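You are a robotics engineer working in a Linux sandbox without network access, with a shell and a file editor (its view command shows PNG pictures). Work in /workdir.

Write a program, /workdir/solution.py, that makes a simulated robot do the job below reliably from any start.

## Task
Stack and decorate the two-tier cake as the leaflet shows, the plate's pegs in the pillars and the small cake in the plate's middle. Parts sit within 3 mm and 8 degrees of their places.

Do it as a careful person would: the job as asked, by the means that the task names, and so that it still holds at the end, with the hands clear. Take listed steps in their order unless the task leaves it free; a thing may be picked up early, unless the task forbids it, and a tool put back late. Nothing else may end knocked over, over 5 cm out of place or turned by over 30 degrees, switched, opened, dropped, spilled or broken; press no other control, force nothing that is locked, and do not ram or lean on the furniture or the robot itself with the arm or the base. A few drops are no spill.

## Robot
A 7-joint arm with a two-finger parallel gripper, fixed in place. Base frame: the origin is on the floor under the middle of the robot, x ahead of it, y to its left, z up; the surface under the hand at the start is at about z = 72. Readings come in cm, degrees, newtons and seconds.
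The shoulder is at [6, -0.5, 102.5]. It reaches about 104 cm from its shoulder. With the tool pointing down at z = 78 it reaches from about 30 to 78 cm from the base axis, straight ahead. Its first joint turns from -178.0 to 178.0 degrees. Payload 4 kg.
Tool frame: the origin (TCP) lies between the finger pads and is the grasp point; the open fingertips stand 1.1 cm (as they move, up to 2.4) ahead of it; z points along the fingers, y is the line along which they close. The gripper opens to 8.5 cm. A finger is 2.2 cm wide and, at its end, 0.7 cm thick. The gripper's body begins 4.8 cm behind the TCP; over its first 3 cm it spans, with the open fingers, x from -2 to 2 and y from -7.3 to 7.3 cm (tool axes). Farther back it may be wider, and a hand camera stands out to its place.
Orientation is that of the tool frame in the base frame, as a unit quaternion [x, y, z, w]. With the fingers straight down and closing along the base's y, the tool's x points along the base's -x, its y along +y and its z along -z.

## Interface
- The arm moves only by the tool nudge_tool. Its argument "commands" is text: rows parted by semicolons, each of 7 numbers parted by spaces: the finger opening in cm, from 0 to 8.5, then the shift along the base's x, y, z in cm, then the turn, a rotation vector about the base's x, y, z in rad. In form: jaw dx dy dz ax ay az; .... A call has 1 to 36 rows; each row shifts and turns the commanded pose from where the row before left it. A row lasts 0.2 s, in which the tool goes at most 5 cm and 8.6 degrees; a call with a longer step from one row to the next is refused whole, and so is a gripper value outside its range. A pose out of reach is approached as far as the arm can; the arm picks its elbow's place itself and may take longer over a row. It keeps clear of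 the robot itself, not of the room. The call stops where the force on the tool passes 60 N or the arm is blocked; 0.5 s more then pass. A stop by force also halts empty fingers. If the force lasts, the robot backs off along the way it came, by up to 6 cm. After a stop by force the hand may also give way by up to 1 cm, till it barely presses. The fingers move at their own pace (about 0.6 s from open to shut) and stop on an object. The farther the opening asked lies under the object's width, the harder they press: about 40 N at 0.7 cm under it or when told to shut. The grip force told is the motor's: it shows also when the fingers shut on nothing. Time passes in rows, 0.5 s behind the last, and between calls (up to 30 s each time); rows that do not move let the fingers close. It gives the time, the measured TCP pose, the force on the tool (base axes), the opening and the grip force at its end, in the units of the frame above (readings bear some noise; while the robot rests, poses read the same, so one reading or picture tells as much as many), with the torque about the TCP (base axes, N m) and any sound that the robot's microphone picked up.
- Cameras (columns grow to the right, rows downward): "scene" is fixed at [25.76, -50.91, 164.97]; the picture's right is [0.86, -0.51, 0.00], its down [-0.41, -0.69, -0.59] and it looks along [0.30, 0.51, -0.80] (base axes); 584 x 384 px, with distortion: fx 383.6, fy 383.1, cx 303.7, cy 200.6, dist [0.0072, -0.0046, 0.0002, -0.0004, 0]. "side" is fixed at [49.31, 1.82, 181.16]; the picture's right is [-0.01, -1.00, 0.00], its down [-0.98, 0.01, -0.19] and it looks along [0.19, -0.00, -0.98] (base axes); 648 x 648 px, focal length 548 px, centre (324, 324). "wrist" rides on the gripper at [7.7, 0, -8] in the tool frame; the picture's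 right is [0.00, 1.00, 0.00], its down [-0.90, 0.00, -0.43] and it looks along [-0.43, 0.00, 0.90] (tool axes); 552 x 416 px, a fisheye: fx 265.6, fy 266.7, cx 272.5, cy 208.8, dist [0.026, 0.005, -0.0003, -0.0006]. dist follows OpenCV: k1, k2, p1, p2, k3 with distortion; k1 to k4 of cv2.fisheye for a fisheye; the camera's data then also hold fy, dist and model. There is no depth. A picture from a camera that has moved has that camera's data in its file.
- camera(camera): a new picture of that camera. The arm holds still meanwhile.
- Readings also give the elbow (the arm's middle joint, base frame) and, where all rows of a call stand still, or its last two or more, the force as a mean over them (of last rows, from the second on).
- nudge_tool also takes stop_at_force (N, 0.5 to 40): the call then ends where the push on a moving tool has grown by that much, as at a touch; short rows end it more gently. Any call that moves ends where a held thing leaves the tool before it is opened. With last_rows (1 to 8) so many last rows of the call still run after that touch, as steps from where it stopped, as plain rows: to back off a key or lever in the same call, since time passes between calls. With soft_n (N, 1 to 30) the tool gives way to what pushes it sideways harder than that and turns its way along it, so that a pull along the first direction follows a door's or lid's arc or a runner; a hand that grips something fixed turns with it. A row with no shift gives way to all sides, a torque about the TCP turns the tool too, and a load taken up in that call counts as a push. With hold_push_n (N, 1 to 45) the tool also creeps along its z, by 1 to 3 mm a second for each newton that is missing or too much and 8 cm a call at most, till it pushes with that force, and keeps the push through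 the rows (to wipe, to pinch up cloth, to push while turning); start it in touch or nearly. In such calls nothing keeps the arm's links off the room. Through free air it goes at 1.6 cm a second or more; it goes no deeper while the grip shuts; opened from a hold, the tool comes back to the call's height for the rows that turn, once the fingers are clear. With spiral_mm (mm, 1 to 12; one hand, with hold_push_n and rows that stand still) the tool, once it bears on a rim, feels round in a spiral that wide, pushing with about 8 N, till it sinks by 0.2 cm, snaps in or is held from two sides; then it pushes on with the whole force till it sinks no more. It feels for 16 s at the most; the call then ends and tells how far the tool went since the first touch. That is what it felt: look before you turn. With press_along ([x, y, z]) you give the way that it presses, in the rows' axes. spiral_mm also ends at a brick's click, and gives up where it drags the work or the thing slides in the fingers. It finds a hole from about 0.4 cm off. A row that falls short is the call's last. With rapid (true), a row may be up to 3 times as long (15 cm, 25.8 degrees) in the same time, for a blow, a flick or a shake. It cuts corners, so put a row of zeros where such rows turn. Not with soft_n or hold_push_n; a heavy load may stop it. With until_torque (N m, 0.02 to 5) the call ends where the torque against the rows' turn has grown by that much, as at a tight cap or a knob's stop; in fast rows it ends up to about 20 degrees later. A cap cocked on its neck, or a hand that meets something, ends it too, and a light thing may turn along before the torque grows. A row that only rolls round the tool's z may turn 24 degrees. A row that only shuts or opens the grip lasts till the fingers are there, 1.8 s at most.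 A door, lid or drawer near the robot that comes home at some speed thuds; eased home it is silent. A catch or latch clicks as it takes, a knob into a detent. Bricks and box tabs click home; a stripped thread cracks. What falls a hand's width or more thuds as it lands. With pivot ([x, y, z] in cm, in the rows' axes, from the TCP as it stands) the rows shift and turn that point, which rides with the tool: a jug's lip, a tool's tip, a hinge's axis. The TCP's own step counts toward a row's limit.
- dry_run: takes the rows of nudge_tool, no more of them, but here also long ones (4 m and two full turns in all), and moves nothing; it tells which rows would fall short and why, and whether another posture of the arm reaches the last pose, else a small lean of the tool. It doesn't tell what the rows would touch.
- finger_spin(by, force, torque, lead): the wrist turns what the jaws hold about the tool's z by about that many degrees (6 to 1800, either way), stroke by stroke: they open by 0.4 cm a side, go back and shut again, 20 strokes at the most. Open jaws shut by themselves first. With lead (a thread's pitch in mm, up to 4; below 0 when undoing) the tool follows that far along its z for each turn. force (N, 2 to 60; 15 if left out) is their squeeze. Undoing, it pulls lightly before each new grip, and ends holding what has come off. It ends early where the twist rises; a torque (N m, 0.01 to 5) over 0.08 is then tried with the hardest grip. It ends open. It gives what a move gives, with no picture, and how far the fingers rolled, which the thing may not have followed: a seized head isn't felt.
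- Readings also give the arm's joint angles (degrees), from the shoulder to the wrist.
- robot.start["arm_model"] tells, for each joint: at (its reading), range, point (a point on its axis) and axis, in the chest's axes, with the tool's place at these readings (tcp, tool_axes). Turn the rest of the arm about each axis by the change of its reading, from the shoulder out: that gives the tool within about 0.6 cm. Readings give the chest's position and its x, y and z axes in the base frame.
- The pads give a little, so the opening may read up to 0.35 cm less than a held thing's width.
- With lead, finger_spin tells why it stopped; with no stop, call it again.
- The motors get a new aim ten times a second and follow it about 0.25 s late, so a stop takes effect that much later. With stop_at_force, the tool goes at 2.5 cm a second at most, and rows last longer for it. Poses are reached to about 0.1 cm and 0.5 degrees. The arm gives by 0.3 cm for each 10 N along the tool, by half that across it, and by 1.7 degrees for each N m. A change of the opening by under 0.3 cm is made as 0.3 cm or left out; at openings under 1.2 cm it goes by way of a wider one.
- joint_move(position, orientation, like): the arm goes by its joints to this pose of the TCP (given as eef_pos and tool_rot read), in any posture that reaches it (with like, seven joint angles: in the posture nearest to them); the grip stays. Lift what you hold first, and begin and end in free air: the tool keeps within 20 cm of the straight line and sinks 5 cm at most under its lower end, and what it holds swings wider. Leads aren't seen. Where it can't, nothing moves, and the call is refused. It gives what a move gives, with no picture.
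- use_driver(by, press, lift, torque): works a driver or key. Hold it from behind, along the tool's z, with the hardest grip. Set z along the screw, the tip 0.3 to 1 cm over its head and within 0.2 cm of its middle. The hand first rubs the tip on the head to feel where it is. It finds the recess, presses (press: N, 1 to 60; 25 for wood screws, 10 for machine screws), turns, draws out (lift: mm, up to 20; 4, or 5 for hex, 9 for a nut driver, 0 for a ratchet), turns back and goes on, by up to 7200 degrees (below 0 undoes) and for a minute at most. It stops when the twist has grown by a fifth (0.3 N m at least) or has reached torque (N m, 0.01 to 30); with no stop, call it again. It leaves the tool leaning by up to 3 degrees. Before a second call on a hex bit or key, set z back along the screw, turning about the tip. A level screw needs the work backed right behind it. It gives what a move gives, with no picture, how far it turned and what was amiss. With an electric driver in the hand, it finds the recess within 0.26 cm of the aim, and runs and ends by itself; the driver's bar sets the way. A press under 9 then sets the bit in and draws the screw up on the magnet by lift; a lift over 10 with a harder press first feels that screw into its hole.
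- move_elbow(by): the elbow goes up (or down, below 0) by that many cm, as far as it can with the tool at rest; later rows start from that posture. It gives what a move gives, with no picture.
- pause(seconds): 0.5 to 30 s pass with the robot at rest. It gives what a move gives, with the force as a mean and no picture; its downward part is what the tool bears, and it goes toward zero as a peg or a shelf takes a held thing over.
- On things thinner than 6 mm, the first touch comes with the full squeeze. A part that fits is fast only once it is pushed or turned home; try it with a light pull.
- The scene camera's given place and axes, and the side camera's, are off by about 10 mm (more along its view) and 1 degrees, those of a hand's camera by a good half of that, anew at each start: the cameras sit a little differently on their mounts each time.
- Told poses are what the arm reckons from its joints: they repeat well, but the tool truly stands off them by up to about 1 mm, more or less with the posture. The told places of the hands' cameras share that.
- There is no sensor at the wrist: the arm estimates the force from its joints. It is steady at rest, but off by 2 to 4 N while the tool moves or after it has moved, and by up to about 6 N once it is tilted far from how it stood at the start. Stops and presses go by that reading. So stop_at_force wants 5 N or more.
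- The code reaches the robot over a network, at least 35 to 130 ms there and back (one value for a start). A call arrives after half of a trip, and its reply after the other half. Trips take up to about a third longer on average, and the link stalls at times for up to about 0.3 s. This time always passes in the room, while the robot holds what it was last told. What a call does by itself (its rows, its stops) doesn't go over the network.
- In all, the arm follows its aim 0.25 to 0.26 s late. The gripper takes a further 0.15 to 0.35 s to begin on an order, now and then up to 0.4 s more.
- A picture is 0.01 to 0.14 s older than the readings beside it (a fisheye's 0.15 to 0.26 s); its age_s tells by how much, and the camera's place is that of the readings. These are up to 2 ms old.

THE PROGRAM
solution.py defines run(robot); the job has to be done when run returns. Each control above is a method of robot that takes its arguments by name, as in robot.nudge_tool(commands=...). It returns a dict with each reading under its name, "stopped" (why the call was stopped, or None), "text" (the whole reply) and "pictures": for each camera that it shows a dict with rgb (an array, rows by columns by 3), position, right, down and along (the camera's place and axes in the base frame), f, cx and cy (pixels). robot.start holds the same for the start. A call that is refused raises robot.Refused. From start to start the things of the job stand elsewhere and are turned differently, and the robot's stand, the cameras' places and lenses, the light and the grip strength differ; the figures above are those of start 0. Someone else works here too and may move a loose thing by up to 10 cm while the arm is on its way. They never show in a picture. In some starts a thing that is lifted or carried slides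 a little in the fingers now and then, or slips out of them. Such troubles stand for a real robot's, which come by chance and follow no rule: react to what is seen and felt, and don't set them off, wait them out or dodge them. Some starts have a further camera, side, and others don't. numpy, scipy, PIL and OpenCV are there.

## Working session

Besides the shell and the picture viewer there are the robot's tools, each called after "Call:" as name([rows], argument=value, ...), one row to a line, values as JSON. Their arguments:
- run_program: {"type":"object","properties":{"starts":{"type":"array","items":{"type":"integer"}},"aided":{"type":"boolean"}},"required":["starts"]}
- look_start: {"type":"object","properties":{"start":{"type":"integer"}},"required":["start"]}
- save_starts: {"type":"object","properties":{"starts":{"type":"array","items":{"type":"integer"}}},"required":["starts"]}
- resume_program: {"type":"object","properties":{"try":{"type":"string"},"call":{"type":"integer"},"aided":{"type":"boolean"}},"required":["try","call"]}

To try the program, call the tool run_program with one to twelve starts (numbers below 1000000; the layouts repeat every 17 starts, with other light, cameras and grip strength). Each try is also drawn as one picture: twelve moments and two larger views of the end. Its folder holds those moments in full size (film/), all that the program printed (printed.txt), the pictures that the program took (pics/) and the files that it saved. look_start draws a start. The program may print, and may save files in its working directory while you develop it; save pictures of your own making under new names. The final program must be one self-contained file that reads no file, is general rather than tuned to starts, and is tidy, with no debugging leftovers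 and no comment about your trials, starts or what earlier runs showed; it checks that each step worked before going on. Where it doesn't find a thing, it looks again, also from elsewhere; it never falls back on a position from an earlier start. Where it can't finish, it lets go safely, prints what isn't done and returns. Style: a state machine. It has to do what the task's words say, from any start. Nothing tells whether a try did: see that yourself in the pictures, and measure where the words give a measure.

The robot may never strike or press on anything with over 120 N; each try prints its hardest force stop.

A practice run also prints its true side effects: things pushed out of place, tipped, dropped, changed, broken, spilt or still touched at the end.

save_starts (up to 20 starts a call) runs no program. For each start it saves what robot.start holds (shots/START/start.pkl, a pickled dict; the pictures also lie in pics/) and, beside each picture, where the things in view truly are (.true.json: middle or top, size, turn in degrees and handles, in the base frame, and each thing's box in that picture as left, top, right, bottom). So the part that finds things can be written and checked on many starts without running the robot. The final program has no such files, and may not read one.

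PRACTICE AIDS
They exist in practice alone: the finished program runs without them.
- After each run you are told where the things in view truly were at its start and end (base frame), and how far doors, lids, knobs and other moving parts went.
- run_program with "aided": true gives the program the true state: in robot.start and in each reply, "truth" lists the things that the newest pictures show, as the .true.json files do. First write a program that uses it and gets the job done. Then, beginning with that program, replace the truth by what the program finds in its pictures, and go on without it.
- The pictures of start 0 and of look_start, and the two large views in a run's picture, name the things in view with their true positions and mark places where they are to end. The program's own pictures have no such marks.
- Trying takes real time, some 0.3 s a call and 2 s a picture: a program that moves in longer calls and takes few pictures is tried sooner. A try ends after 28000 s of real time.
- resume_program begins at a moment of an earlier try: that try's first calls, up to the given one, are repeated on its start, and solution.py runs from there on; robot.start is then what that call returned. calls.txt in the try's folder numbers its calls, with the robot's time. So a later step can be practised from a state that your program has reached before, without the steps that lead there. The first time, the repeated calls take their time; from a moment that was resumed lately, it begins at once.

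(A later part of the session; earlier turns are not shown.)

```bash
cd /workdir && cat src/60_scene.py src/40_parts.py
```

```text
# ---------------------------------------------------------------------- the scene

@dataclass(eq=False)
class Part:
    kind: Kind
    pose: Pose
    placed: bool = False

    @property
    def middle(self):
        return self.kind.middle(self.pose)

    @property
    def top(self):
        return self.pose([0, 0, self.kind.height])


class Scene:
    """Where things were last seen, and the solids that the arm has to keep off."""
    WANTED = {SMALL: 1, PLATE: 1, ROSE: 1, WREATH: 1, HEART: 1, PILLAR: 4}

    def __init__(self):
        self.board = self.large = self.held = None
        self.parts, self.holders = [], []
        self.furniture = [box(Pose(), (-20, -17, 0), (20, 17, 87))]
        self.unseen = [box(Pose(), (-100, -100, 0), (100, 100, 88))]

    def set_board(self, board):
        """The board lies in the middle of a table, with a bench behind it and a cart at its right."""
        if self.board is None:
            self.furniture += [box(Pose(board.p), *corners) for corners in (
                ((-23, -42, -30), (23, 42, TABLE_TOP - BOARD_TOP)), ((21.5, -60, -30), (80, 60, 16)),
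                ((25, -60, -30), (80, 60, 33)), ((30, -60, -30), (80, 60, 44)), ((-40, -90, -30), (40, -44, 19)))]
        self.board = board
        self.holders = [Part(HOLDER, board * Pose(place), True) for place in HOLDER_PLACES]

    def cover(self):
        """Keep the arm over everything that may stand on the table, till it has been seen."""
        self.unseen = [box(self.board, (-23, -42, -1), (23, 42, 9))]

    def move_tower(self, pose):
        """Put the large cake at a pose, with all that has been placed on it."""
        change = pose * self.large.pose.inverse()
        for part in self.parts:
            if part.placed:
                part.pose = change * part.pose

    def loose(self, kind):
        return [part for part in self.parts if part.kind is kind and not part.placed]

    def placed(self, kind):
        return [part for part in self.parts if part.kind is kind and part.placed]

    def holes(self):
        return self.large.pose(HOLES + LARGE_HEIGHT * UP)

    def is_free(self, hole):
        return not any(norm(level(part.pose.p - hole)) < 1.5 for part in self.placed(ROSE) + self.placed(PILLAR))

    def base_of(self, kind):
        """The placed part that a part of this kind goes on; for the plate, the cake under its pillars."""
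        return self.placed({SMALL: PLATE, WREATH: SMALL, HEART: SMALL}.get(kind, LARGE))[0]

    def seats(self, kind):
        """The poses, all equally right, that the next part of a kind may end in."""
        if kind is PILLAR:
            place = max((hole for hole in self.holes()[1:] if self.is_free(hole)), key=norm) - SPIGOT * UP
        elif kind is PLATE:
            place = np.mean([pillar.top for pillar in self.placed(PILLAR)], axis=0) - PEG * UP
        else:
            place = self.base_of(kind).top - (SPIGOT if kind in (ROSE, HEART) else 0) * UP
        yaws = range(0, 360, 90 if kind in (PLATE, HEART) else 15)
        return [upright(place, azimuth_of(self.large.pose.x) + yaw) for yaw in yaws]

    def free_spots(self, count=8):
        """The roomiest places on the board, away from the way that the small cake has to go."""
        spots = grid(self.board, *(BOARD_HALF - 7), 3).reshape(-1, 3)
        room = np.minimum(clearance(self.things(), spots[:, None] + UP, 0.0), 9 - overhang(self.board, spots) / 10)
        for cake in self.loose(SMALL):
            room -= 5 * (norm(spots - cake.pose.p) < 24)
        return spots[cheapest(-room, count)]

    def floor_under(self, point):
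        """The height of the top that lies under a point."""
        tops = [part.top[2] for part in self.parts if part.placed and part.kind in (LARGE, PLATE, SMALL)
                and part.top[2] < point[2] + 1 and norm(level(point - part.top)) < part.kind.drums[-1][0] + 1]
        return max(tops, default=BOARD_TOP if overhang(self.board, point) < 1 else TABLE_TOP)

    def room(self):
        board = [box(self.board, (*-BOARD_HALF, -1), (*BOARD_HALF, 0))] if self.board else []
        return self.furniture + board

    def things(self, *without):
        parts = [part for part in self.parts + self.holders if part is not self.held and part not in without]
        return self.unseen + [solid for part in parts for solid in part.kind.solids(part.pose)]

    def solids(self, *without):
        return self.room() + self.things(*without)


class Eyes:
    """Moves the wrist camera about, measures things and keeps the scene up to date."""

    def __init__(self, arm, scene):
        self.arm, self.scene, self.camera = arm, scene, Camera(arm)
        self.surveys = 0

    def look(self):
        return self.camera.look()

    def look_from(self, poses, costs):
        """Take a picture from the best of some tool poses."""
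        tracks, solids = [[pose] for pose in poses], self.scene.solids()
        self.arm.travel_to_best(tracks, costs + self.arm.rate(tracks, solids, self.arm.balls(), 1.5, 3), solids)
        return self.look()

    def look_like(self, target, distance, azimuth, lean, sight):
        """Take a picture from about a given viewpoint."""
        changes = np.array(list(itertools.product((0, 3, 6), (0, 15, -15, 30, -30, 50, -50), (0, 10, -10, 20, -20))))
        poses = [viewpoint(target, distance + far, azimuth + turn, lean + tip, sight) for far, turn, tip in changes]
        return self.look_from(poses, np.abs(changes) @ [1 / 4, 1 / 30, 1 / 20])

    def look_at(self, target, distance, side=UP, off=0.0, ignore=()):
        """Take a picture of a point, unobstructed, from off degrees beside the direction side."""
        options = np.array(list(itertools.product((0, 4, 9), range(-150, 181, 30), (-20, 0, 14, 28, 42))))
        poses = [viewpoint(target, distance + far, azimuth, lean, 14) for far, azimuth, lean in options]
        sights = np.array([pose(CAMERA_SEAT) - target for pose in poses])
        lines = target + np.linspace(0.15, 1, 12)[:, None] * sights[:, None]
        hidden = clearance(self.scene.things(*ignore), lines, 1.0) < 0
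        astray = np.abs(np.degrees(np.arccos(np.clip(unit(sights) @ unit(side), -1, 1))) - off)
        turns = np.array([norm(self.arm.pose.turn_to(pose)) for pose in poses])
        steep = unit(sights)[:, 2] > 0.68
        return self.look_from(poses, options[:, 0] / 8 + astray / 15 + turns / 6 + 3 * hidden + 3 * ~steep)

    def survey(self):
        """Look over the whole table and find the board, the large cake and all loose parts."""
        scene = self.scene
        views = [] if scene.board else [self._find_board()]
        scene.cover()
        aside = (0, 5, -5)[self.surveys % 3]
        self.surveys += 1
        for ahead, left in ((6, 25), (-9, 25), (-9, 0), (6, 0), (6, -25), (-9, -25)):
            views.append(self.look_like(scene.board((ahead + aside / 2, left + aside, 0)), 30, 3 * aside, 12, 12))
        if scene.large is None:
            self._calibrate(views)
        scene.set_board(fit_board(scene.board, views[-6:]))
        self._find_parts(views[-6:])
        scene.unseen = []

    def _find_board(self):
        for azimuth, height in ((0, 112), (20, 116), (-20, 116)):
            self.arm.travel([Pose((48, -4, height), axes(heading(azimuth, 72), heading(azimuth)))], self.scene.solids())
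            view = self.look()
            board = find_board(view)
            if board:
                self.scene.set_board(fit_board(board, [view]))
                return view
        raise Setback('the board is not seen')

    def _calibrate(self, views):
        guess = self.scene.board.moved(LARGE_HEIGHT * UP)
        tops = [hole_sightings(view, guess.moved(ahead * guess.x + left * guess.y))[0] for view in views[-4:-2]
                for ahead, left in itertools.product((0, -4.5, 4.5, -9, 9), (0, -4.5, 4.5, -9, 9))]
        top = next((top for top in tops if top), None)
        if top is None:
            raise Setback('the large cake is not seen')
        close = [self.look_like(top.p, distance, azimuth_of(top.p) + azimuth, lean, sight)
                 for distance, azimuth, lean, sight in ((20, 0, 10, 12), (16, 75, 0, 5), (18, 75, 40, 10),
                                                        (18, 0, 40, 10), (18, -75, 40, 10), (16, -75, 0, 5))]
        top = calibrate(self.camera, close + nearest_views(views, top.p, 7), top)
        self.scene.large = Part(LARGE, top.moved(-LARGE_HEIGHT * UP), True)
        self.scene.parts.append(self.scene.large)

    def _find_parts(self, views):
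        scene, search = self.scene, Search(views, self.scene.board)
        self._find_tower(search)
        scene.parts = [part for part in scene.parts if part.placed]
        for part in scene.parts:
            search.blank(part.kind, part.pose)
        for kind, count in scene.WANTED.items():
            if kind is PILLAR:
                for holder in scene.holders:
                    search.blank(HOLDER, holder.pose)
            for _ in range(count - len(scene.placed(kind))):
                pose = search.find(kind)
                if pose:
                    scene.parts.append(Part(kind, pose))

    def _find_tower(self, search):
        """Follow the large cake if it no longer stands where it stood."""
        large = self.scene.large
        views = nearest_views(search.views, large.middle, 4)
        pose, shares = fit(LARGE, large.pose, views, np.array([0.5, 0.5, 0.1, 0.1, 0.1, 0.1]))
        if shares.mean() < 0.4:
            pose = Search(search.views, search.board).find(LARGE)
            if pose is None:
                raise Setback('the large cake is not seen')
        if norm(level(pose.p - large.pose.p)) > 0.3:
            guess = large.pose.moved(level(pose.p - large.pose.p) + LARGE_HEIGHT * UP)
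            top = next(filter(None, (hole_sightings(view, guess)[0] for view in views)), guess)
            self.scene.move_tower(top.moved(-LARGE_HEIGHT * UP))

    def refit(self, part, views, least=0.6):
        """Fit a resting part in views; False, and nothing changed, if one of them does not confirm it."""
        pose, shares = settle(part.kind, part.pose, views)
        confirmed = shares.mean() > least and shares.min() > least - 0.15
        if confirmed:
            part.pose = laid_flat(part.kind, pose, views)
        return confirmed

    def two_views(self, part, side=UP):
        """Two close pictures of a part, 35 degrees apart."""
        distance = 13 + 0.6 * part.kind.size
        first = self.look_at(part.middle, distance, side, 10, [part])
        return [first, self.look_at(part.middle, distance, first.pose.p - part.middle, 35, [part])]

    def locate(self, part):
        """Measure a loose part and its neighbours from close by; gives the views."""
        views = self.two_views(part)
        if not self.refit(part, views):
            raise Setback(f'the {part.kind.name} is not where it was')
        for other in self.scene.parts:
            if other is not part and not other.placed and norm(other.middle - part.middle) < 11:
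                self.refit(other, views)
        return views

    def measure_placed(self, part):
        """The pose of a part that should stand in its place, or None if it is not seen there."""
        views = self.two_views(part)
        if part.kind in (PILLAR, SMALL):
            offsets = np.vstack([dot_offsets(view, part.top[None], 1.2) for view in views])
            return part.pose.moved(offsets.mean(0)) if norm(offsets[0] - offsets[1]) < 0.25 else None
        pose, shares = settle(part.kind, part.pose, views)
        return pose if shares.mean() > 0.45 else None

    def follow_holes(self, view):
        """Correct the large cake's place by the open holes that a view shows; False if it shows none."""
        scene = self.scene
        holes = np.array([hole for hole in scene.holes() if scene.is_free(hole)])
        offsets = dot_offsets(view, holes, 0.6)
        seen = ~np.isnan(offsets[:, 0])
        if seen.any():
            scene.move_tower(scene.large.pose.moved(np.median(offsets[seen], axis=0)))
        return bool(seen.any())

    def show_over_board(self, tools, points, heights=(7, 12)):
        """Poses with these tool orientations that show points (tool frame) against bare board, and their costs."""
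        scene = self.scene
        spots = grid(scene.board, *(BOARD_HALF - 5), 4).reshape(-1, 3)
        sight = unit(points.mean(0) - CAMERA_SEAT)
        poses = [Pose(spot + tool.R @ (sight * height / (tool.R @ sight)[2] - points.mean(0)), tool.R)
                 for tool in tools for spot in spots for height in heights if (tool.R @ sight)[2] < -0.4]
        eyes = np.array([pose(CAMERA_SEAT) for pose in poses])[:, None]
        rays = np.array([pose(points) for pose in poses]) - eyes
        ground = eyes + rays * (BOARD_TOP - eyes[..., 2:]) / np.minimum(rays[..., 2:], -0.1)
        lines = ground[:, :, None] + np.linspace(0, 0.45, 6)[:, None] * (eyes - ground)[:, :, None]
        bare = np.minimum(clearance(scene.things(), lines, 0.0), -overhang(scene.board, ground))
        effort = [norm(pose.p - self.arm.pose.p) / 30 + norm(self.arm.pose.turn_to(pose)) for pose in poses]
        return poses, 4 * np.clip(1 - bare / 2, 0, 1).mean(1) + effort

# ---------------------------------------------------------------------- the parts

TABLE_TOP = 72.0
BOARD_TOP = 73.0
BOARD_HALF = np.array([17.0, 36.0])
HOLDER_PLACES = np.array([(-0.65, -15, 0), (10.35, -14.5, 0), (10.87, 13.5, 0),
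                          (9.37, 19.5, 0), (10.87, 25.5, 0), (9.37, 31.5, 0)])
LARGE_HEIGHT = 7.72
HOLES = np.array([(0, 0, 0), (1, 1, 0), (-1, 1, 0), (-1, -1, 0), (1, -1, 0)]) * 3.4
SPIGOT = 2.0
PEG = 1.0

# Weights of red, green and blue that make a colour's edges stand out against the board.
WHITE = np.array([0.5, -0.68, 0.5], np.float32)
RED = np.array([1, -1, 0], np.float32)
GOLD = np.array([0.8, -0.28, -0.35], np.float32)


def ramp(value, low, high):
    return np.clip((value - low) / (high - low), 0, 1)


def is_green(r, g, b):
    return ramp((g - np.maximum(r, b)) / (g + 20), 0.06, 0.16)


def is_pale(r, g, b):
    return (1 - is_green(r, g, b)) * ramp(np.minimum(np.minimum(r, g), b), 90, 130)


def is_red(r, g, b):
    return ramp((r - g) / (r + g + 30), 0.22, 0.34) * ramp(b - g, -25, -10)


def is_pink(r, g, b):
    return ramp((r - g) / (r + g + 30), 0.02, 0.12) * ramp(b - g, -15, 0)


def is_gold(r, g, b):
    glare = 0.8 * ramp(np.minimum(r, g), 150, 180) * (1 - is_green(r, g, b))
    return np.maximum(ramp((np.minimum(r, g) - b) / (r + 30), 0.1, 0.25), glare)


def lathe(*profile, count=24):
    """The corners of a round convex piece with these (radius, z) steps."""
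    return np.vstack([circle(radius, z, count) for radius, z in profile])


def heart_half(side):
    rim = np.vstack([circle(1.03, count=24)[:, :2] + (1.05, 6.29), [(0, 3.85)]])
    return np.array([(side * x, y, z) for x, z in rim for y in (-0.32, 0.32)])


@dataclass(eq=False)
class Kind:
    """What is known beforehand about a sort of part."""
    name: str
    pieces: list                 # convex pieces that make its silhouette
    drums: list                  # (radius, low, high) of the cylinders that bound it
    rests: tuple = ()            # (tilt, height of its middle, height of its widest level) on a flat top
    period: float = 0.0          # degrees after which its upright look repeats; 0 if it is round
    holders: tuple = ()          # the holders that it may stand in
    colour: object = is_pale
    tint: np.ndarray = field(default_factory=WHITE.copy)

    @property
    def height(self):
        return max(high for _, _, high in self.drums)

    @property
    def size(self):
        return max(self.height, 2 * max(radius for radius, _, _ in self.drums))

    def middle(self, pose):
        return pose([0, 0, self.height / 2])

    def resting(self, middle, yaw, tilt):
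        R = spin(UP, yaw) @ spin(EX, tilt)
        return Pose(middle - R[:, 2] * self.height / 2, R)

    def solids(self, pose):
        if self is HEART:
            return [cylinder(pose, *drum) for drum in self.drums[:2]] + [box(pose, (-2.1, -0.3, 4.6), (2.1, 0.3, 7.3))]
        return [cylinder(pose, *drum) for drum in self.drums]

    def balls(self, pose):
        """Balls that roughly fill the part."""
        balls = []
        for radius, low, high in self.drums:
            size = min(radius, (high - low) / 2)
            for z in np.linspace(low + size, high - size, math.ceil((high - low) / size / 2 + 0.2)):
                balls += [(*point, size) for point in pose(circle(radius - size, z, 1 if radius - size < 0.2 else 16))]
        return np.array(balls)


HOLDER = Kind('holder', [lathe((1.15, 0), (1.15, 2.25))], [(1.15, 0, 2.25)])
LARGE = Kind('large cake',
             [lathe((10.5, 0), (10.5, 0.6), count=72), lathe((8.5, 0.6), (8.5, 7.2), (8.0, 7.72), count=72)],
             [(10.5, 0, 0.7), (9.0, 0, 2.2), (8.55, 0, LARGE_HEIGHT)], [(0, LARGE_HEIGHT / 2, 7.4)])
SMALL = Kind('small cake',
             [lathe((5.26, 0), (5.26, 0.42), count=48), lathe((4.77, 0), (4.77, 4.89), (4.44, 5.31), count=48)],
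             [(5.3, 0, 0.9), (4.8, 0, 5.3)], [(0, 2.65, 5.0)])
PLATE = Kind('separator plate',
             [lathe((6.7, 1.0), (6.79, 1.25), (6.79, 1.51), count=72)]
             + [lathe((0.17, 0), (0.4, 0.45), (0.4, 1.0), count=12) + place for place in HOLES[1:]],
             [(6.8, 1.0, 1.5)], [(0, 0.75, 1.5)])
PILLAR = Kind('pillar',
              [lathe((0.3, 0), (0.5, 0.35), (0.5, 2)), lathe((1.15, 2), (1.15, 2.5), (0.88, 2.8)),
               lathe((0.86, 2), (0.86, 8)), lathe((1.15, 6.86), (1.15, 8))],
              [(0.5, 0, 2), (1.15, 2, 2.6), (0.9, 2, 8), (1.15, 6.8, 8)], [(90.5, 1.15, 1.15)], holders=(2, 3, 4, 5))
ROSE = Kind('rose',
            [np.vstack([circle(2.09, 3.83, 5), lathe((1.27, 2.3), (1.6, 3.0), (1.43, 4.23), (0.97, 4.71))]),
             lathe((0.1, 0), (0.26, 0.5), (0.26, 1.9), count=12)],
            [(0.3, 0, 2), (1.85, 2, 4.1), (1.3, 4, 4.7)], [(0, 2.35, 3.7), (60, 1.3, 1.9)], 72,
            colour=is_red, tint=RED)
WREATH = Kind('wreath', [lathe((0.54, 0.8), (0.59, 1.03), count=12) + place for place in circle(2.21, count=10)],
              [(2.8, 0, 1.2)], [(0, 0.6, 1.0)], 36, colour=is_pink, tint=RED)
HEART = Kind('heart',
             [lathe((0.1, 0), (0.22, 0.5), (0.22, 4.2), count=12), lathe((0.74, 1.98), (0.74, 2.32)),
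              heart_half(1), heart_half(-1)],
             [(0.25, 0, 4.8), (0.8, 2, 2.35), (2.1, 5.2, 7.3)], [(96, 0.75, 0.7)], 180, holders=(1,),
             colour=is_gold, tint=GOLD)
```

```bash
cd /workdir && cat src/70_pincher.py src/74_plate.py
```

```text
@dataclass
class Grip:
    """A way to pinch a part across its axis; the camera is on the side of the part's top."""
    height: float           # where on the axis
    slant: float            # degrees by which the fingers point down the axis
    width: float
    cost: float = 0.0
    aside: float = 0.0      # how far the pinched spot lies from the pads' middle, towards the camera

    def pose(self, turn):
        R = axes(heading(turn, self.slant), heading(turn, self.slant - 90))
        return Pose(self.height * UP - R @ [self.aside, 0, fingertip(self.width) - 1.1], R)

    def bite(self, pose):
        """How far inside the pads' rim the pinched spot lies, with the tool at a pose in the part's frame."""
        x, _, z = pose.inverse()(self.height * UP)
        return min(fingertip(self.width) - z, PAD_HALF_WIDTH - abs(x))


GRIPS = {
    PILLAR: [Grip(4.8, 0, 1.76), Grip(5.5, 0, 1.76), Grip(4.1, 0, 1.76, 0.4), Grip(5.4, -7, 1.76, 0.3),
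             Grip(4.8, 12, 1.76, 0.1), Grip(4.6, 30, 1.76, 1.0), Grip(2.3, 0, 2.3, 1.2), Grip(0.9, 0, 1.0, 1.5),
             Grip(7.4, 0, 2.3, 1.5, -0.7)] + [Grip(7.4, slant, 2.3, 1.2) for slant in (-10, 0, 30, 60, 90)],
    ROSE: [Grip(3.4, slant, 3.57, abs(slant - 100) / 50) for slant in (15, 30, 50, 70, 90, 100, 110)],
    WREATH: [Grip(0.8, slant, 5.6, (90 - slant) / 40, -(90 - slant) / 60) for slant in (90, 80, 70, 60)],
    HEART: [Grip(6.25, slant, 4.2, abs(slant) / 100, float(np.clip((slant + 6) / 30, -0.55, 0.55)))
            for slant in (-18, -6, 5, 15, 30, 50)] + [Grip(2.2, slant, 1.6, 1.5) for slant in (-25, -6, 15)],
}
PRESS = {PILLAR: 0.8, ROSE: 0.8, WREATH: 0.6, HEART: 0.8}


def raised(tool, gaps, normal, floor):
    """The tool slid in the plane between its fingers till they stand above a floor at these openings."""
    balls = np.vstack([finger_balls(gap) for gap in gaps])
    lowest = (tool(balls[:, :3]) @ normal - balls[:, 3]).min()
    way = normal - tool.y * (tool.y @ normal)
    return tool.moved(way * max(floor - lowest, 0) / max(way @ normal, 0.2))


def backed(tool, distance):
    return tool.moved(-distance * tool.z)


@dataclass
class Pick:
    """A planned pick: the grip, the tool in the part's frame and the opening to come with."""
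    grip: Grip
    pose: Pose
    opening: float
    cost: float


class Pincher(Handler):
    """Handles the rose, the pillars, the wreath and the heart."""
    APPROACH = 7.0

    def __init__(self, arm, scene, eyes):
        super().__init__(arm, scene, eyes)
        self.grip = self.reference = None   # how the part is pinched; the view in which its hold was measured
        self.tried = []                     # the tool poses of earlier picks

    def _tool_for(self, part, pick):
        tool = part.pose * pick.pose
        floor = self.scene.floor_under(tool([0, 0, fingertip(pick.grip.width)]))
        return raised(tool, [pick.grip.width, pick.opening], UP, floor + 0.12)

    def _seat_costs(self, part, hold, width, seats):
        """The tracks (hover, seat, retreat) that put a part held so at each seat, and their costs."""
        tools = [seat * hold.inverse() for seat in seats]
        tracks = [[tool.moved(4 * UP - 2 * level(tool.z)), tool, backed(tool, 2.5), backed(tool, 6)] for tool in tools]
        edge_on = np.array([abs(seat.x[0]) for seat in seats]) * (part.kind is HEART)
        return tracks, self.arm.rate(tracks, self.scene.solids(part), hand_balls(width + 1.2), 0.05, 0.6) + edge_on

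    def plan(self, part, to_place):
        """The best pick of a part, or None; with to_place, one from which it can be put in its place."""
        kind, picks = part.kind, []
        turns = azimuth_of(-UP @ part.pose.R) + np.arange(0, 360, 10)
        if kind is WREATH:
            turns = range(18, 360, 36)
        elif kind is HEART:
            turns = (90, -90) if part.pose.z[2] > 0.8 else turns[:1]
        for grip in GRIPS[kind]:
            pose, placing = grip.pose(0), 0.0
            if to_place:
                pose = raised(pose, [grip.width], UP, 0.3 if kind is WREATH else SPIGOT + 0.4)
                hold = (upright((0, 0, 0), turns[0]) * pose).inverse()
                placing = self._seat_costs(part, hold, grip.width, self.scene.seats(kind))[1].min()
            picks += [Pick(grip, upright((0, 0, 0), turn) * pose, grip.width + slack, grip.cost + placing + 0.4 * (slack < 1))
                      for turn in turns for slack in (1.5, 0.8)
                      if np.isfinite(placing) and (part.pose.R @ heading(turn, grip.slant))[2] < 0.1]
        best = None
        for opening in {pick.opening for pick in picks}:
            group = [pick for pick in picks if pick.opening == opening]
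            costs = self._pick_costs(part, group, hand_balls(opening))
            for index in cheapest(costs, 1):
                if best is None or costs[index] < best.cost:
                    best = group[index]
                    best.cost = costs[index]
        return best

    def _pick_costs(self, part, picks, balls):
        """The fingers may brush loose pillars aside, but nothing else; a pick that failed is not readily repeated."""
        scene = self.scene
        yielding = [other for other in scene.loose(PILLAR) if other is not part and other.pose.z[2] < 0.8]
        solids = scene.things(part, *yielding) + [lambda points, solid=solid: 0.4 + 0.5 * solid(points)
                                                  for other in yielding for solid in PILLAR.solids(other.pose)]
        tools = [self._tool_for(part, pick) for pick in picks]
        tracks = [[backed(tool, self.APPROACH), backed(tool, 2), backed(tool, 1), tool, tool.moved(4 * UP)] for tool in tools]
        costs = self.arm.rate(tracks, solids, balls, 0.05, 0.7)
        for index, (pick, tool) in enumerate(zip(picks, tools)):
            bite = pick.grip.bite(part.pose.inverse() * tool)
            repeats = sum(norm(tool.p - old.p) < 0.6 and norm(tool.turn_to(old)) < 0.3 for old in self.tried)
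            costs[index] += pick.cost + 3 * abs(tool.y[2]) + 3 * repeats + (4 * max(0.8 - bite, 0) ** 2 if bite > 0.1 else np.inf)
        return np.where(hand_clearance(scene.room(), tools, balls) > 0.05, costs, np.inf)

    def easiest(self, parts):
        return min(parts, key=lambda part: getattr(self.plan(part, True), 'cost', np.inf)) if parts[1:] else parts[0]

    def take(self, part, to_place):
        arm, scene = self.arm, self.scene
        views = self.eyes.locate(part)
        pick = to_place and self.plan(part, True) or self.plan(part, False)
        if pick is None:
            raise Setback(f'the {part.kind.name} cannot be reached')
        arm.set_jaw(pick.opening)
        tool = self._tool_for(part, pick)
        arm.travel([backed(tool, self.APPROACH), tool, tool.moved(4 * UP)], scene.solids())
        self._confirm_still_there(part, views)
        tool = self._tool_for(part, pick)
        self.tried.append(tool)
        arm.line(backed(tool, 3.5), 10)
        if arm.creep([backed(tool, left) for left in (1.2, 0.4, 0)], (0, 0, fingertip(pick.grip.width)), 2, 9) > 0.3:
            raise Setback(f'the fingers met something beside the {part.kind.name}')
        if not arm.pinch(pick.grip.width, PRESS[part.kind]):
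            arm.set_jaw(pick.opening)
            raise Setback(f'the fingers missed the {part.kind.name}')
        self.grip = pick.grip
        self._holding(part, arm.pose.inverse() * part.pose)
        arm.way_out = tool.moved(6 * UP)
        arm.line(tool.moved(3 * UP), 4)
        arm.line(arm.way_out, 10)

    def measure(self):
        """Show the held part against the bare board and fit it there."""
        arm, kind = self.arm, self.scene.held.kind
        tools = [Pose(R=R) for turn in (0, 60, -60)
                 for R in (spin(UP, turn) @ arm.pose.R, axes(heading(turn, 70), heading(turn)))]
        points = self.hold(np.vstack([circle(radius, z, 4) for radius, *ends in kind.drums for z in ends]))
        view = self.eyes.look_from(*self.eyes.show_over_board(tools, points))
        if not arm.grips():
            raise Setback(f'the {kind.name} has slipped out')
        leeway = np.array([0.4, 0.08, 0.4, 5 if kind is HEART else 1, 10, 2])
        best, best_share = None, 0.55
        for tilt, slide in itertools.product((0, 15, -15, 30, -30, 50, -50), (0, 0.8, -0.8)):
            guess = self.hold.turned(spin(EY, tilt), self.hold(self.grip.height * UP)).moved(slide * self.hold.z)
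            pose, shares = fit(kind, view.tool * guess, [view], leeway, view.tool.R, (14, 9, 5, 3, 2.5))
            if shares[0] > best_share:
                best, best_share = view.tool.inverse() * pose, shares[0] + 0.03
            if best_share > (0.9 if tilt or slide else 0.75):
                break
        if best is None:
            raise Setback(f'the {kind.name} is not seen between the fingers')
        self._holding(self.scene.held, best)
        self.reference = view

    def _has_shifted(self, view, pixels):
        return drift(self.scene.held.kind, self.hold, self.reference, view) > pixels

    def put(self):
        """Put the held part in its place and let go; False if the arm cannot get there with this hold."""
        arm, scene, eyes, part = self.arm, self.scene, self.eyes, self.scene.held
        tracks, costs = self._seat_costs(part, self.hold, arm.gap, scene.seats(part.kind))
        if not cheapest(costs, 1):
            return False
        index = arm.travel_to_best(tracks, costs, scene.solids())
        view = eyes.look()
        if self._has_shifted(view, 2.5):
            raise Setback(f'the {part.kind.name} has slid in the fingers')
        if scene.base_of(part.kind) is scene.large:
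            eyes.follow_holes(view)
        seat = scene.seats(part.kind)[index]
        tool = seat * self.hold.inverse()
        heights = (1.2, 0.6, 0.1) if part.kind is WREATH else (3.0, 2.6, 2.2, 1.5, 0.8, 0.1)
        arm.way_out = tool.moved((heights[0] + 0.5) * UP)
        arm.line(arm.way_out, 6)
        if arm.lower(tool, self.hold.p, heights) > 0.3 or self._has_shifted(eyes.look(), 7):
            raise Setback(f'the {part.kind.name} does not go in')
        part.pose, part.placed = seat, True
        self.let_go()
        return True

    def park(self):
        """Lay the held part on a free spot of the board."""
        arm, scene, part = self.arm, self.scene, self.scene.held
        for drop in (0.15, 0.7, 1.4):
            rests = [part.kind.resting((middle + drop) * UP, 0, tilt) * upright((0, 0, 0), roll)
                     for tilt, middle, _ in part.kind.rests
                     for roll in range(0, 360 if tilt else 1, 180 if part.kind is HEART else 30)]
            rests = sorted(rests, key=lambda rest: (rest * self.hold.inverse()).z[2])[:2]
            seats = [upright(spot, yaw) * rest for spot in scene.free_spots() for yaw in range(0, 360, 30) for rest in rests]
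            tracks, costs = self._seat_costs(part, self.hold, arm.gap, seats)
            if cheapest(costs, 1):
                break
        index = arm.travel_to_best(tracks, costs, scene.solids())
        arm.line(tracks[index][1].moved(UP), 6)
        arm.lower(tracks[index][1], self.hold.p, (0.4, 0), 0.8)
        part.pose = seats[index].moved(-drop * UP)
        self.let_go()

    def let_go(self):
        arm = self.arm
        arm.way_out = backed(arm.pose, 6)
        arm.set_jaw(self.grip.width + 1.2)
        self.forget()
        arm.rest()
        arm.line(backed(arm.pose, 2.5), 4)
        arm.line(arm.way_out, 10)


class PlateTongs(Handler):
    """Handles the plate: one finger goes under its rim and one over it."""
    OPENING, THICKNESS = 1.4, 0.5
    RADIUS, REACH = 6.8, 6.05       # from the plate's middle to its rim, and to the fingertips that hold it
    # How far the lower fingertip is past the rim, how far over the board, and the tool's pitch.
    WAY_IN = ((-3, 6, 32), (-1.2, 1.5, 32), (-1.2, 0, 32), (1.6, 0, 32))
    WAY_UP = ((1.6, 2, 24), (1.6, 5, 15), (1.6, 10, 0))

    def __init__(self, arm, scene, eyes):
        super().__init__(arm, scene, eyes)
        self.track = None       # the poses by which the plate was taken
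        self.yaw = None         # how it was turned when it was last laid down; its pegs don't show on the board

    def _track(self, plate, azimuth, roll):
        rim = plate.pose(PEG * UP) - self.RADIUS * heading(azimuth)
        rim[2] -= (plate.pose.z @ -heading(azimuth)) * self.RADIUS + 0.24
        rim[2] = max(rim[2], self.scene.floor_under(rim + 1.2 * heading(azimuth)) + 0.76)
        tips = [rim + past * heading(azimuth) + over * UP for past, over, _ in self.WAY_IN + self.WAY_UP]
        return [Pose(tip - fingertip(self.OPENING) * heading(azimuth, pitch) + self.OPENING / 2 * heading(azimuth, pitch - 90),
                     axes(heading(azimuth, pitch), roll * heading(azimuth + 90)))
                for tip, (*_, pitch) in zip(tips, self.WAY_IN + self.WAY_UP)]

    def _nominal_hold(self, lifted, yaw):
        """The hold of a plate that is turned so, with the tool level."""
        middle = lifted([0, 0, fingertip(self.THICKNESS) + self.REACH])
        return lifted.inverse() * upright(middle - (PEG + self.THICKNESS / 2) * UP, yaw)

    def _seat_costs(self, part, hold):
        """The tracks (hover, seat, retreat) that put the plate on the pillars, and their costs."""
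        tools = [seat * hold.inverse() for seat in self.scene.seats(PLATE)]
        tracks = [[tool.moved(3 * UP), tool, tool.moved(-4 * unit(level(tool.z))), tool.moved(-8 * unit(level(tool.z)))]
                  for tool in tools]
        return tracks, self.arm.rate(tracks, self.scene.solids(part), hand_balls(self.THICKNESS), 0.22, 0.8)

    def _prospect(self, part, track):
        """What it will cost to put the plate that is taken on this track, for the turns that it may have."""
        yaws = [self.yaw] if self.yaw is not None else azimuth_of(track[-1].z) + np.array([-22, 0, 22])
        prospects = []
        for yaw in yaws:
            ends, costs = self._seat_costs(part, self._nominal_hold(track[-1], yaw))
            whole = [track + level_way(track[-1], end[0], 0, long_way, 7) + end for end in ends for long_way in (0, 1)]
            prospects.append(min(8, (self.arm.strain(whole, self.scene.room())[0] + np.repeat(costs, 2)).min()))
        return np.mean(prospects)

    def take(self, part, to_place):
        arm, scene = self.arm, self.scene
        views = self.eyes.locate(part)
        ways = list(itertools.product(range(0, 360, 10), (1, -1)))
        tracks = [self._track(part, *way) for way in ways]
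        costs = arm.rate(tracks, scene.things(part), hand_balls(self.OPENING), 0.3, 1.5)
        pushed = [part.pose.moved(heading(azimuth)) for azimuth, _ in ways]
        costs += 2 * (hand_clearance(scene.things(part), pushed, PLATE.balls(Pose())) < 0.2)
        costs += [np.clip(overhang(scene.board, pose.p) - max(overhang(scene.board, part.pose.p), -5.5), 0, 1) for pose in pushed]
        for index in np.flatnonzero(np.isfinite(costs)):
            costs[index] += self._prospect(part, tracks[index])
        arm.set_jaw(self.OPENING)
        way = ways[arm.travel_to_best(tracks, costs, scene.solids())]
        self._confirm_still_there(part, views)
        self.track, self.yaw = self._track(part, *way), None
        _, near, low, deep, *lifts = self.track
        tip = (0, 0, fingertip(self.OPENING))
        arm.line(near, 8)
        arm.lower(low, tip, (0.8, 0.3, 0), 0.8)
        arm.line(arm.aim.moved(deep.p - low.p), 1.5)
        arm.set_jaw(0)
        if not self.holds():
            arm.set_jaw(self.OPENING)
            arm.line(low, 3)
            raise Setback('the fingers missed the plate')
        self._holding(part, self._nominal_hold(lifts[-1], 0))
        arm.way_out = lifts[-1]
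        for pose, speed in zip(lifts, (2, 2.5, 4)):
            arm.line(pose, speed)

    def _fit_hold(self, view, hold, leeway):
        pose, shares = fit(PLATE, view.tool * hold, [view], np.array(leeway), view.tool.R, (7, 5, 3, 2.5))
        return shares[0], view.tool.inverse() * pose

    def measure(self):
        """Let the plate hang over the bare board, where its pegs show, and fit it there."""
        arm, scene = self.arm, self.scene
        azimuth = azimuth_of(np.cross(arm.pose.x, UP) * np.sign(arm.pose.y[2]))
        tools = [Pose(R=axes(heading(azimuth + turn, pitch), spin(UP, turn) @ arm.pose.x))
                 for turn in (0, 40, -40, 80, -80) for pitch in (70, 50)]
        poses, costs = self.eyes.show_over_board(tools, self.hold(circle(5, 0, 8)), (11, 14))
        tracks = [[pose] for pose in poses]
        costs = costs + arm.rate(tracks, scene.solids(), arm.balls(), 1.5, 3)
        if arm.glide_to_best(tracks, costs, scene.solids()) is None:
            raise Setback('the plate cannot be shown to the camera')
        view = self.eyes.look()
        if not arm.grips():
            raise Setback('the plate has slipped out')
        share, hold = max((self._fit_hold(view, self.hold * upright((0, 0, 0), turn), (0.3, 0.2, 0.1, 3, 3, 2))
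                           for turn in range(0, 90, 5)), key=lambda result: result[0])
        if share < 0.6:
            raise Setback('the plate is not seen between the fingers')
        self._holding(scene.held, hold)

    def put(self):
        arm, scene, eyes, part = self.arm, self.scene, self.eyes, self.scene.held
        index = arm.glide_to_best(*self._seat_costs(part, self.hold), scene.solids())
        if index is None:
            return False
        share, hold = self._fit_hold(eyes.look(), self.hold, (0.05, 0.05, 0.03, 2, 0.5, 1))
        self._holding(part, hold)
        seat = scene.seats(PLATE)[index]
        tool = seat * self.hold.inverse()
        arm.way_out = tool.moved(3 * UP)
        arm.line(tool.moved(2.2 * UP), 3)
        left = arm.lower(tool, self.hold.p, (1.7, 1.2, 0.6, 0.05))
        view = eyes.look()
        share, hold = self._fit_hold(view, self.hold, (0.2, 0.2, 0.1, 4, 1, 3))
        if left > 0.3 or (view.tool * hold).p[2] > seat.p[2] + 0.35:
            raise Setback('the pegs do not go into the pillars')
        part.pose, part.placed = seat, True
        self.let_go()
        return True

    def park(self):
        """Lay the plate back where it was taken."""
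        arm, part = self.arm, self.scene.held
        back = self.track[:len(self.WAY_IN) - 2:-1]
        if arm.glide_to_best([back], [0.0], self.scene.solids()) is None:
            raise Setback('the plate cannot be laid down')
        self.yaw = azimuth_of((arm.pose * self.hold).x)
        for pose, speed in zip(back[1:], (4, 2.5, 2)):
            arm.line(pose, speed)
        part.pose = upright(part.pose.p + unit(level(arm.pose.z)), self.yaw)
        self.let_go()

    def let_go(self):
        arm = self.arm
        away = -unit(level(arm.pose.z))
        arm.way_out = arm.pose.moved(8 * away + UP)
        arm.set_jaw(self.OPENING)
        self.forget()
        arm.rest()
        arm.line(arm.pose.moved(2.5 * away), 2.5)
        arm.line(arm.way_out, 8)
```

```bash
cd /workdir && ls runs | tail -5; ls runs/030* ; cat dev/spy.py dev/hooks.py dev/lg.sh dev/build.sh dev/ed.py
```

```text
028_start4
029_start14
029_start4
030_start14
030_start4
runs/030_start14:
calls.txt
film
film.png
log.txt
notes.pkl
pics
printed.txt
solution.py
trace.pkl

runs/030_start4:
calls.txt
film
film.png
pics
printed.txt
solution.py


# ---- development recorder
import pickle as _pickle, traceback as _traceback, time as _time, builtins as _builtins
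np.set_printoptions(precision=2, suppress=True, linewidth=200)
_LOG = []
def log(*a):
    _LOG.append(' '.join(str(x) for x in a))
def print(*a):
    log('PRINT', *a); _builtins.print(*a)
def _pack(reply):
    r = {k: v for k, v in reply.items() if k not in ('text', 'pictures')}
    r['pictures'] = {n: {**p, 'rgb': cv2.imencode('.png', p['rgb'])[1]} for n, p in (reply.get('pictures') or {}).items()}
    return r
class _Spy:
    def __init__(s, robot):
        s._r = robot; s.start = robot.start; s.Refused = robot.Refused
        s.trace = [('start', {}, _pack(robot.start))]; s.truth = robot.start.get('truth'); s.npic = 0; s.notes = []
    def __getattr__(s, name):
        def call(**kw):
            try:
                reply = getattr(s._r, name)(**kw)
            except s.Refused as e:
                s.trace.append((name, kw, str(e))); log(f'  #{len(s.trace)-1} {name} REFUSED {e}'); raise
            s.trace.append((name, kw, _pack(reply)))
            n = len(s.trace) - 1
            if name == 'camera':
                s.truth = reply.get('truth'); log(f'  #{n} camera {s.npic}'); s.npic += 1
            elif name != 'pause':
                log(f'  #{n} {name[:5]} t={reply["t"]} p={reply["eef_pos"]} gap={reply["finger_gap"]}/{reply["gripper_force"]} F={reply["contact_force"]}', reply['stopped'] or '')
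            return reply
        return call
_run = run
def run(robot):
    spy = _SPY[0] = _Spy(robot); t0 = _time.process_time()
    try:
        _run(spy)
    except Exception:
        log(_traceback.format_exc()); _builtins.print(_traceback.format_exc()[-600:])
    finally:
        log('cpu', _time.process_time() - t0, 'calls', len(spy.trace), 'pics', spy.npic)
        open('log.txt', 'w').write('\n'.join(_LOG) + '\n')
        _pickle.dump(spy.trace, open('trace.pkl', 'wb')); _pickle.dump(spy.notes, open('notes.pkl', 'wb'))


# ---- development hooks
_TN = {'pillar': 'cake pillar', 'heart': 'heart topper', 'rose': 'sugar rose', 'wreath': 'sugar wreath', 'small cake': 'small iced cake', 'separator plate': 'separator plate', 'large cake': 'large iced cake'}
_SPY = [None]
def _err(kind, pose):
    T = [t for t in (_SPY[0].truth or []) if t['name'] == _TN.get(kind.name)]
    m = kind.middle(pose); s = f'at {m} tilt {angle_between(pose.z, UP):.0f}'
    if T:
        t = min(T, key=lambda t: norm(t['centre'] - m)); s += f" err {m - t['centre']} true tilt {t['tilt']} yaw {t['yaw']}"
    return s
def _hook(cls, name, after=None, before=None):
    if not hasattr(cls, name): return
    f = getattr(cls, name)
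    def g(self, *a, **k):
        if before: before(self, *a, **k)
        r = f(self, *a, **k)
        if after: after(self, r, *a, **k)
        return r
    setattr(cls, name, g)
_fit = fit; _QUIET = [0]; _FITS = []
def fit(kind, guess, views, *a, **k):
    pose, shares = _fit(kind, guess, views, *a, **k)
    if not _QUIET[0] and kind is not HOLDER:
        (len(views) == 1 and kind is PLATE and len(a) == 3 and a[0][0] == 0.3) or log(f'@   fit {kind.name} pics {[getattr(v, "n", None) for v in views]} shares {shares} moved {kind.middle(pose) - kind.middle(guess)} turn {np.degrees(norm(guess.turn_to(pose))):.1f}', _err(kind, pose))
        _SPY[0].notes.append(('fit', kind.name, [v.n for v in views], (guess.p, guess.R), (pose.p, pose.R), shares))
    return pose, shares
_laid_flat = laid_flat
def laid_flat(kind, pose, views):
    _QUIET[0] += 1; p = _laid_flat(kind, pose, views); _QUIET[0] -= 1; p is pose and log('@     NOT flat', _err(kind, p)); return p
_dot_offsets = dot_offsets
def dot_offsets(view, points, within):
    o = _dot_offsets(view, points, within); log(f'@   dots pic {view.n} z {points[0][2]:.1f}', str(o[:, :2].round(2).tolist()).replace('[nan, nan]', '-')); return o
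_calibrate = calibrate
def calibrate(camera, views, top):
    t = _calibrate(camera, views, top); c = camera.correction
    _SPY[0].notes.append(('cal', c.p, c.R)); log('@ calibrated', c.p, np.degrees(Pose().turn_to(c)), _err(LARGE, t.moved(-LARGE_HEIGHT * UP)), 'yaw %.1f z %.2f' % (azimuth_of(t.x), t.p[2])); return t
_hook(Camera, 'look', after=lambda s, v: setattr(v, 'n', _SPY[0].npic - 1))
_hook(Search, 'find', before=lambda s, k: _QUIET.__setitem__(0, 1), after=lambda s, r, k: (_QUIET.__setitem__(0, 0), log('@   found', k.name, r and _err(k, r))))
for _n in ('survey', 'take', 'measure', 'put', 'park', 'check', 'recover'):
    _hook(Job, _n, before=lambda s, _n=_n: log('@ ==', _n, s.part and s.part.kind.name, s.part and s.part.middle, f'call {len(_SPY[0].trace)} pic {_SPY[0].npic}'))
_hook(Pincher, 'plan', after=lambda s, r, p, seats: log('@   plan', p.kind.name, p.middle, bool(seats), r and (r.grip.height, r.grip.slant, r.opening, round(r.cost, 2))))
_CR = []
_hook(Arm, 'creep', before=lambda s, goals, point, *a: _CR.__setitem__(slice(None), [list(goals), point, []]), after=lambda s, r, *a: log('@   creep left %.2f' % r, ' '.join(_CR[2]), s.force, s.stopped and s.stopped[:30]))
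_hook(Arm, 'glide_to_best', after=lambda s, r, t, c, *a: log('@   glide', r, r is not None and round(c[r], 2), s.pose.p, 'z', s.pose.z, 'x', s.pose.x, 'q', np.degrees(s.q).round()))
_hook(CakeFork, '_see', after=lambda s, r, p, *a: log('@   see ahead %.2f gap %.2f/%.1f' % (r, s.arm.gap, s.arm.squeeze), s.arm.force, _err(SMALL, p.pose)))
_hook(Handler, '_holding', after=lambda s, r, p, h: log('@   hold', p.kind.name, h(p.kind.height / 2 * UP), 'z', h.z, 'x', h.x, _err(p.kind, s.arm.pose * h), 'my yaw %.1f' % azimuth_of((s.arm.pose * h).x)))
_drift = drift
def drift(*a):
    r = _drift(*a); log('@   drift %.1f' % r); return r
_hook(Arm, 'pinch', after=lambda s, r, *a: log('@   pinch', r, s.gap, s.squeeze))
_hook(Arm, 'feel', after=lambda s, r, goal, *a, **k: _CR[2].append('(%d,%d,%d)' % tuple(np.round(100 * (s.pose(_CR[1]) - _CR[0].pop(0)(_CR[1]))))))
_setback = Setback.__init__
Setback.__init__ = lambda s, *a: (_setback(s, *a), log('@ SETBACK', *a))[0]
#!/bin/sh
# usage: lg.sh run [from-pattern] [lines] [grep -v pattern]
sed -n "/${2:-calibrated}/,\$p" /workdir/runs/$1/log.txt | grep -v '^  #\|found\|^    \|^  File\|^PRINT' | grep -v "${4:-XXXX}" | sed 's/np.float64//; s/the commanded pose.*//; s/true tilt/T/; s/separator //; s/small cake/small/; s/\[ */[/g; s/ *\]/]/g; s/  */ /g' | cut -c3-170 | head -${3:-200}
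#!/bin/sh
cd /workdir && cat src/*.py dev/spy.py dev/hooks.py "$@" > solution.py && python3 -m py_compile solution.py && wc -l solution.py
def sub(f,a,b):
    f='/workdir/'+f; s=open(f).read(); assert s.count(a)==1,(f,a,s.count(a)); open(f,'w').write(s.replace(a,b))
def between(f,a,b,new):
    """replace from the start of a up to (not including) b; b=None: to the end"""
    f='/workdir/'+f; s=open(f).read(); assert s.count(a)==1,(f,a,s.count(a)); i=s.index(a); j=len(s) if b is None else s.index(b,i+1); open(f,'w').write(s[:i]+new+s[j:])
```

```bash
cd /workdir && cat runs/030_start4/printed.txt | head; wc -l runs/030_start4/calls.txt; sed -n '560,760p' runs/030_start4/calls.txt | cut -c1-140 | awk 'NR%4==0' | head -60; echo ...; sed -n '5000,5030p' runs/030_start4/calls.txt | cut -c1-170; ls runs/030_start4/pics | wc -l
```

```text
Setback: the pillar does not go in.
Setback: the small cake is not seen between the fingers.
14702 runs/030_start4/calls.txt
563 803.0 s nudge_tool
567 806.0 s nudge_tool
571 809.0 s nudge_tool
575 812.1 s nudge_tool
579 815.1 s nudge_tool
583 818.1 s nudge_tool
587 821.1 s nudge_tool
591 824.2 s nudge_tool
595 827.2 s nudge_tool
599 830.2 s nudge_tool
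603 833.3 s nudge_tool
607 836.3 s nudge_tool
611 839.3 s nudge_tool
615 842.4 s nudge_tool
619 845.4 s nudge_tool
623 848.4 s nudge_tool
627 851.5 s nudge_tool
631 854.5 s nudge_tool
635 857.5 s nudge_tool
639 860.6 s nudge_tool
643 863.6 s nudge_tool
647 866.6 s nudge_tool
651 869.7 s nudge_tool
655 872.7 s nudge_tool
659 875.7 s nudge_tool
663 878.8 s nudge_tool
667 881.8 s nudge_tool
671 884.8 s nudge_tool
675 887.9 s nudge_tool
679 890.9 s nudge_tool
683 893.9 s nudge_tool
687 897.0 s nudge_tool
691 900.0 s nudge_tool
695 903.0 s nudge_tool
699 906.0 s nudge_tool
703 909.1 s nudge_tool
707 912.1 s nudge_tool
711 915.1 s nudge_tool
715 918.2 s nudge_tool
719 921.2 s nudge_tool
723 924.2 s nudge_tool
727 927.3 s nudge_tool
731 930.3 s nudge_tool
735 933.3 s nudge_tool
739 936.4 s nudge_tool
743 939.4 s nudge_tool
747 942.4 s nudge_tool
751 945.5 s nudge_tool
755 948.5 s nudge_tool
759 951.5 s nudge_tool
...
5000 4168.6 s nudge_tool
5001 4169.4 s nudge_tool
5002 4170.1 s nudge_tool
5003 4170.9 s nudge_tool
5004 4171.7 s nudge_tool
5005 4172.4 s nudge_tool
5006 4173.2 s nudge_tool
5007 4173.9 s nudge_tool
5008 4174.7 s nudge_tool
5009 4175.5 s nudge_tool
5010 4176.2 s nudge_tool
5011 4177.0 s nudge_tool
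5012 4177.7 s nudge_tool
5013 4178.5 s nudge_tool
5014 4179.2 s nudge_tool
5015 4180.0 s nudge_tool
5016 4180.8 s nudge_tool
5017 4181.5 s nudge_tool
5018 4182.3 s nudge_tool
5019 4183.0 s nudge_tool
5020 4183.8 s nudge_tool
5021 4184.6 s nudge_tool
5022 4185.3 s nudge_tool
5023 4186.1 s nudge_tool
5024 4186.8 s nudge_tool
5025 4187.6 s nudge_tool
5026 4188.4 s nudge_tool
5027 4189.1 s nudge_tool
5028 4189.9 s nudge_tool
5029 4190.6 s nudge_tool
5030 4191.4 s nudge_tool
188
```

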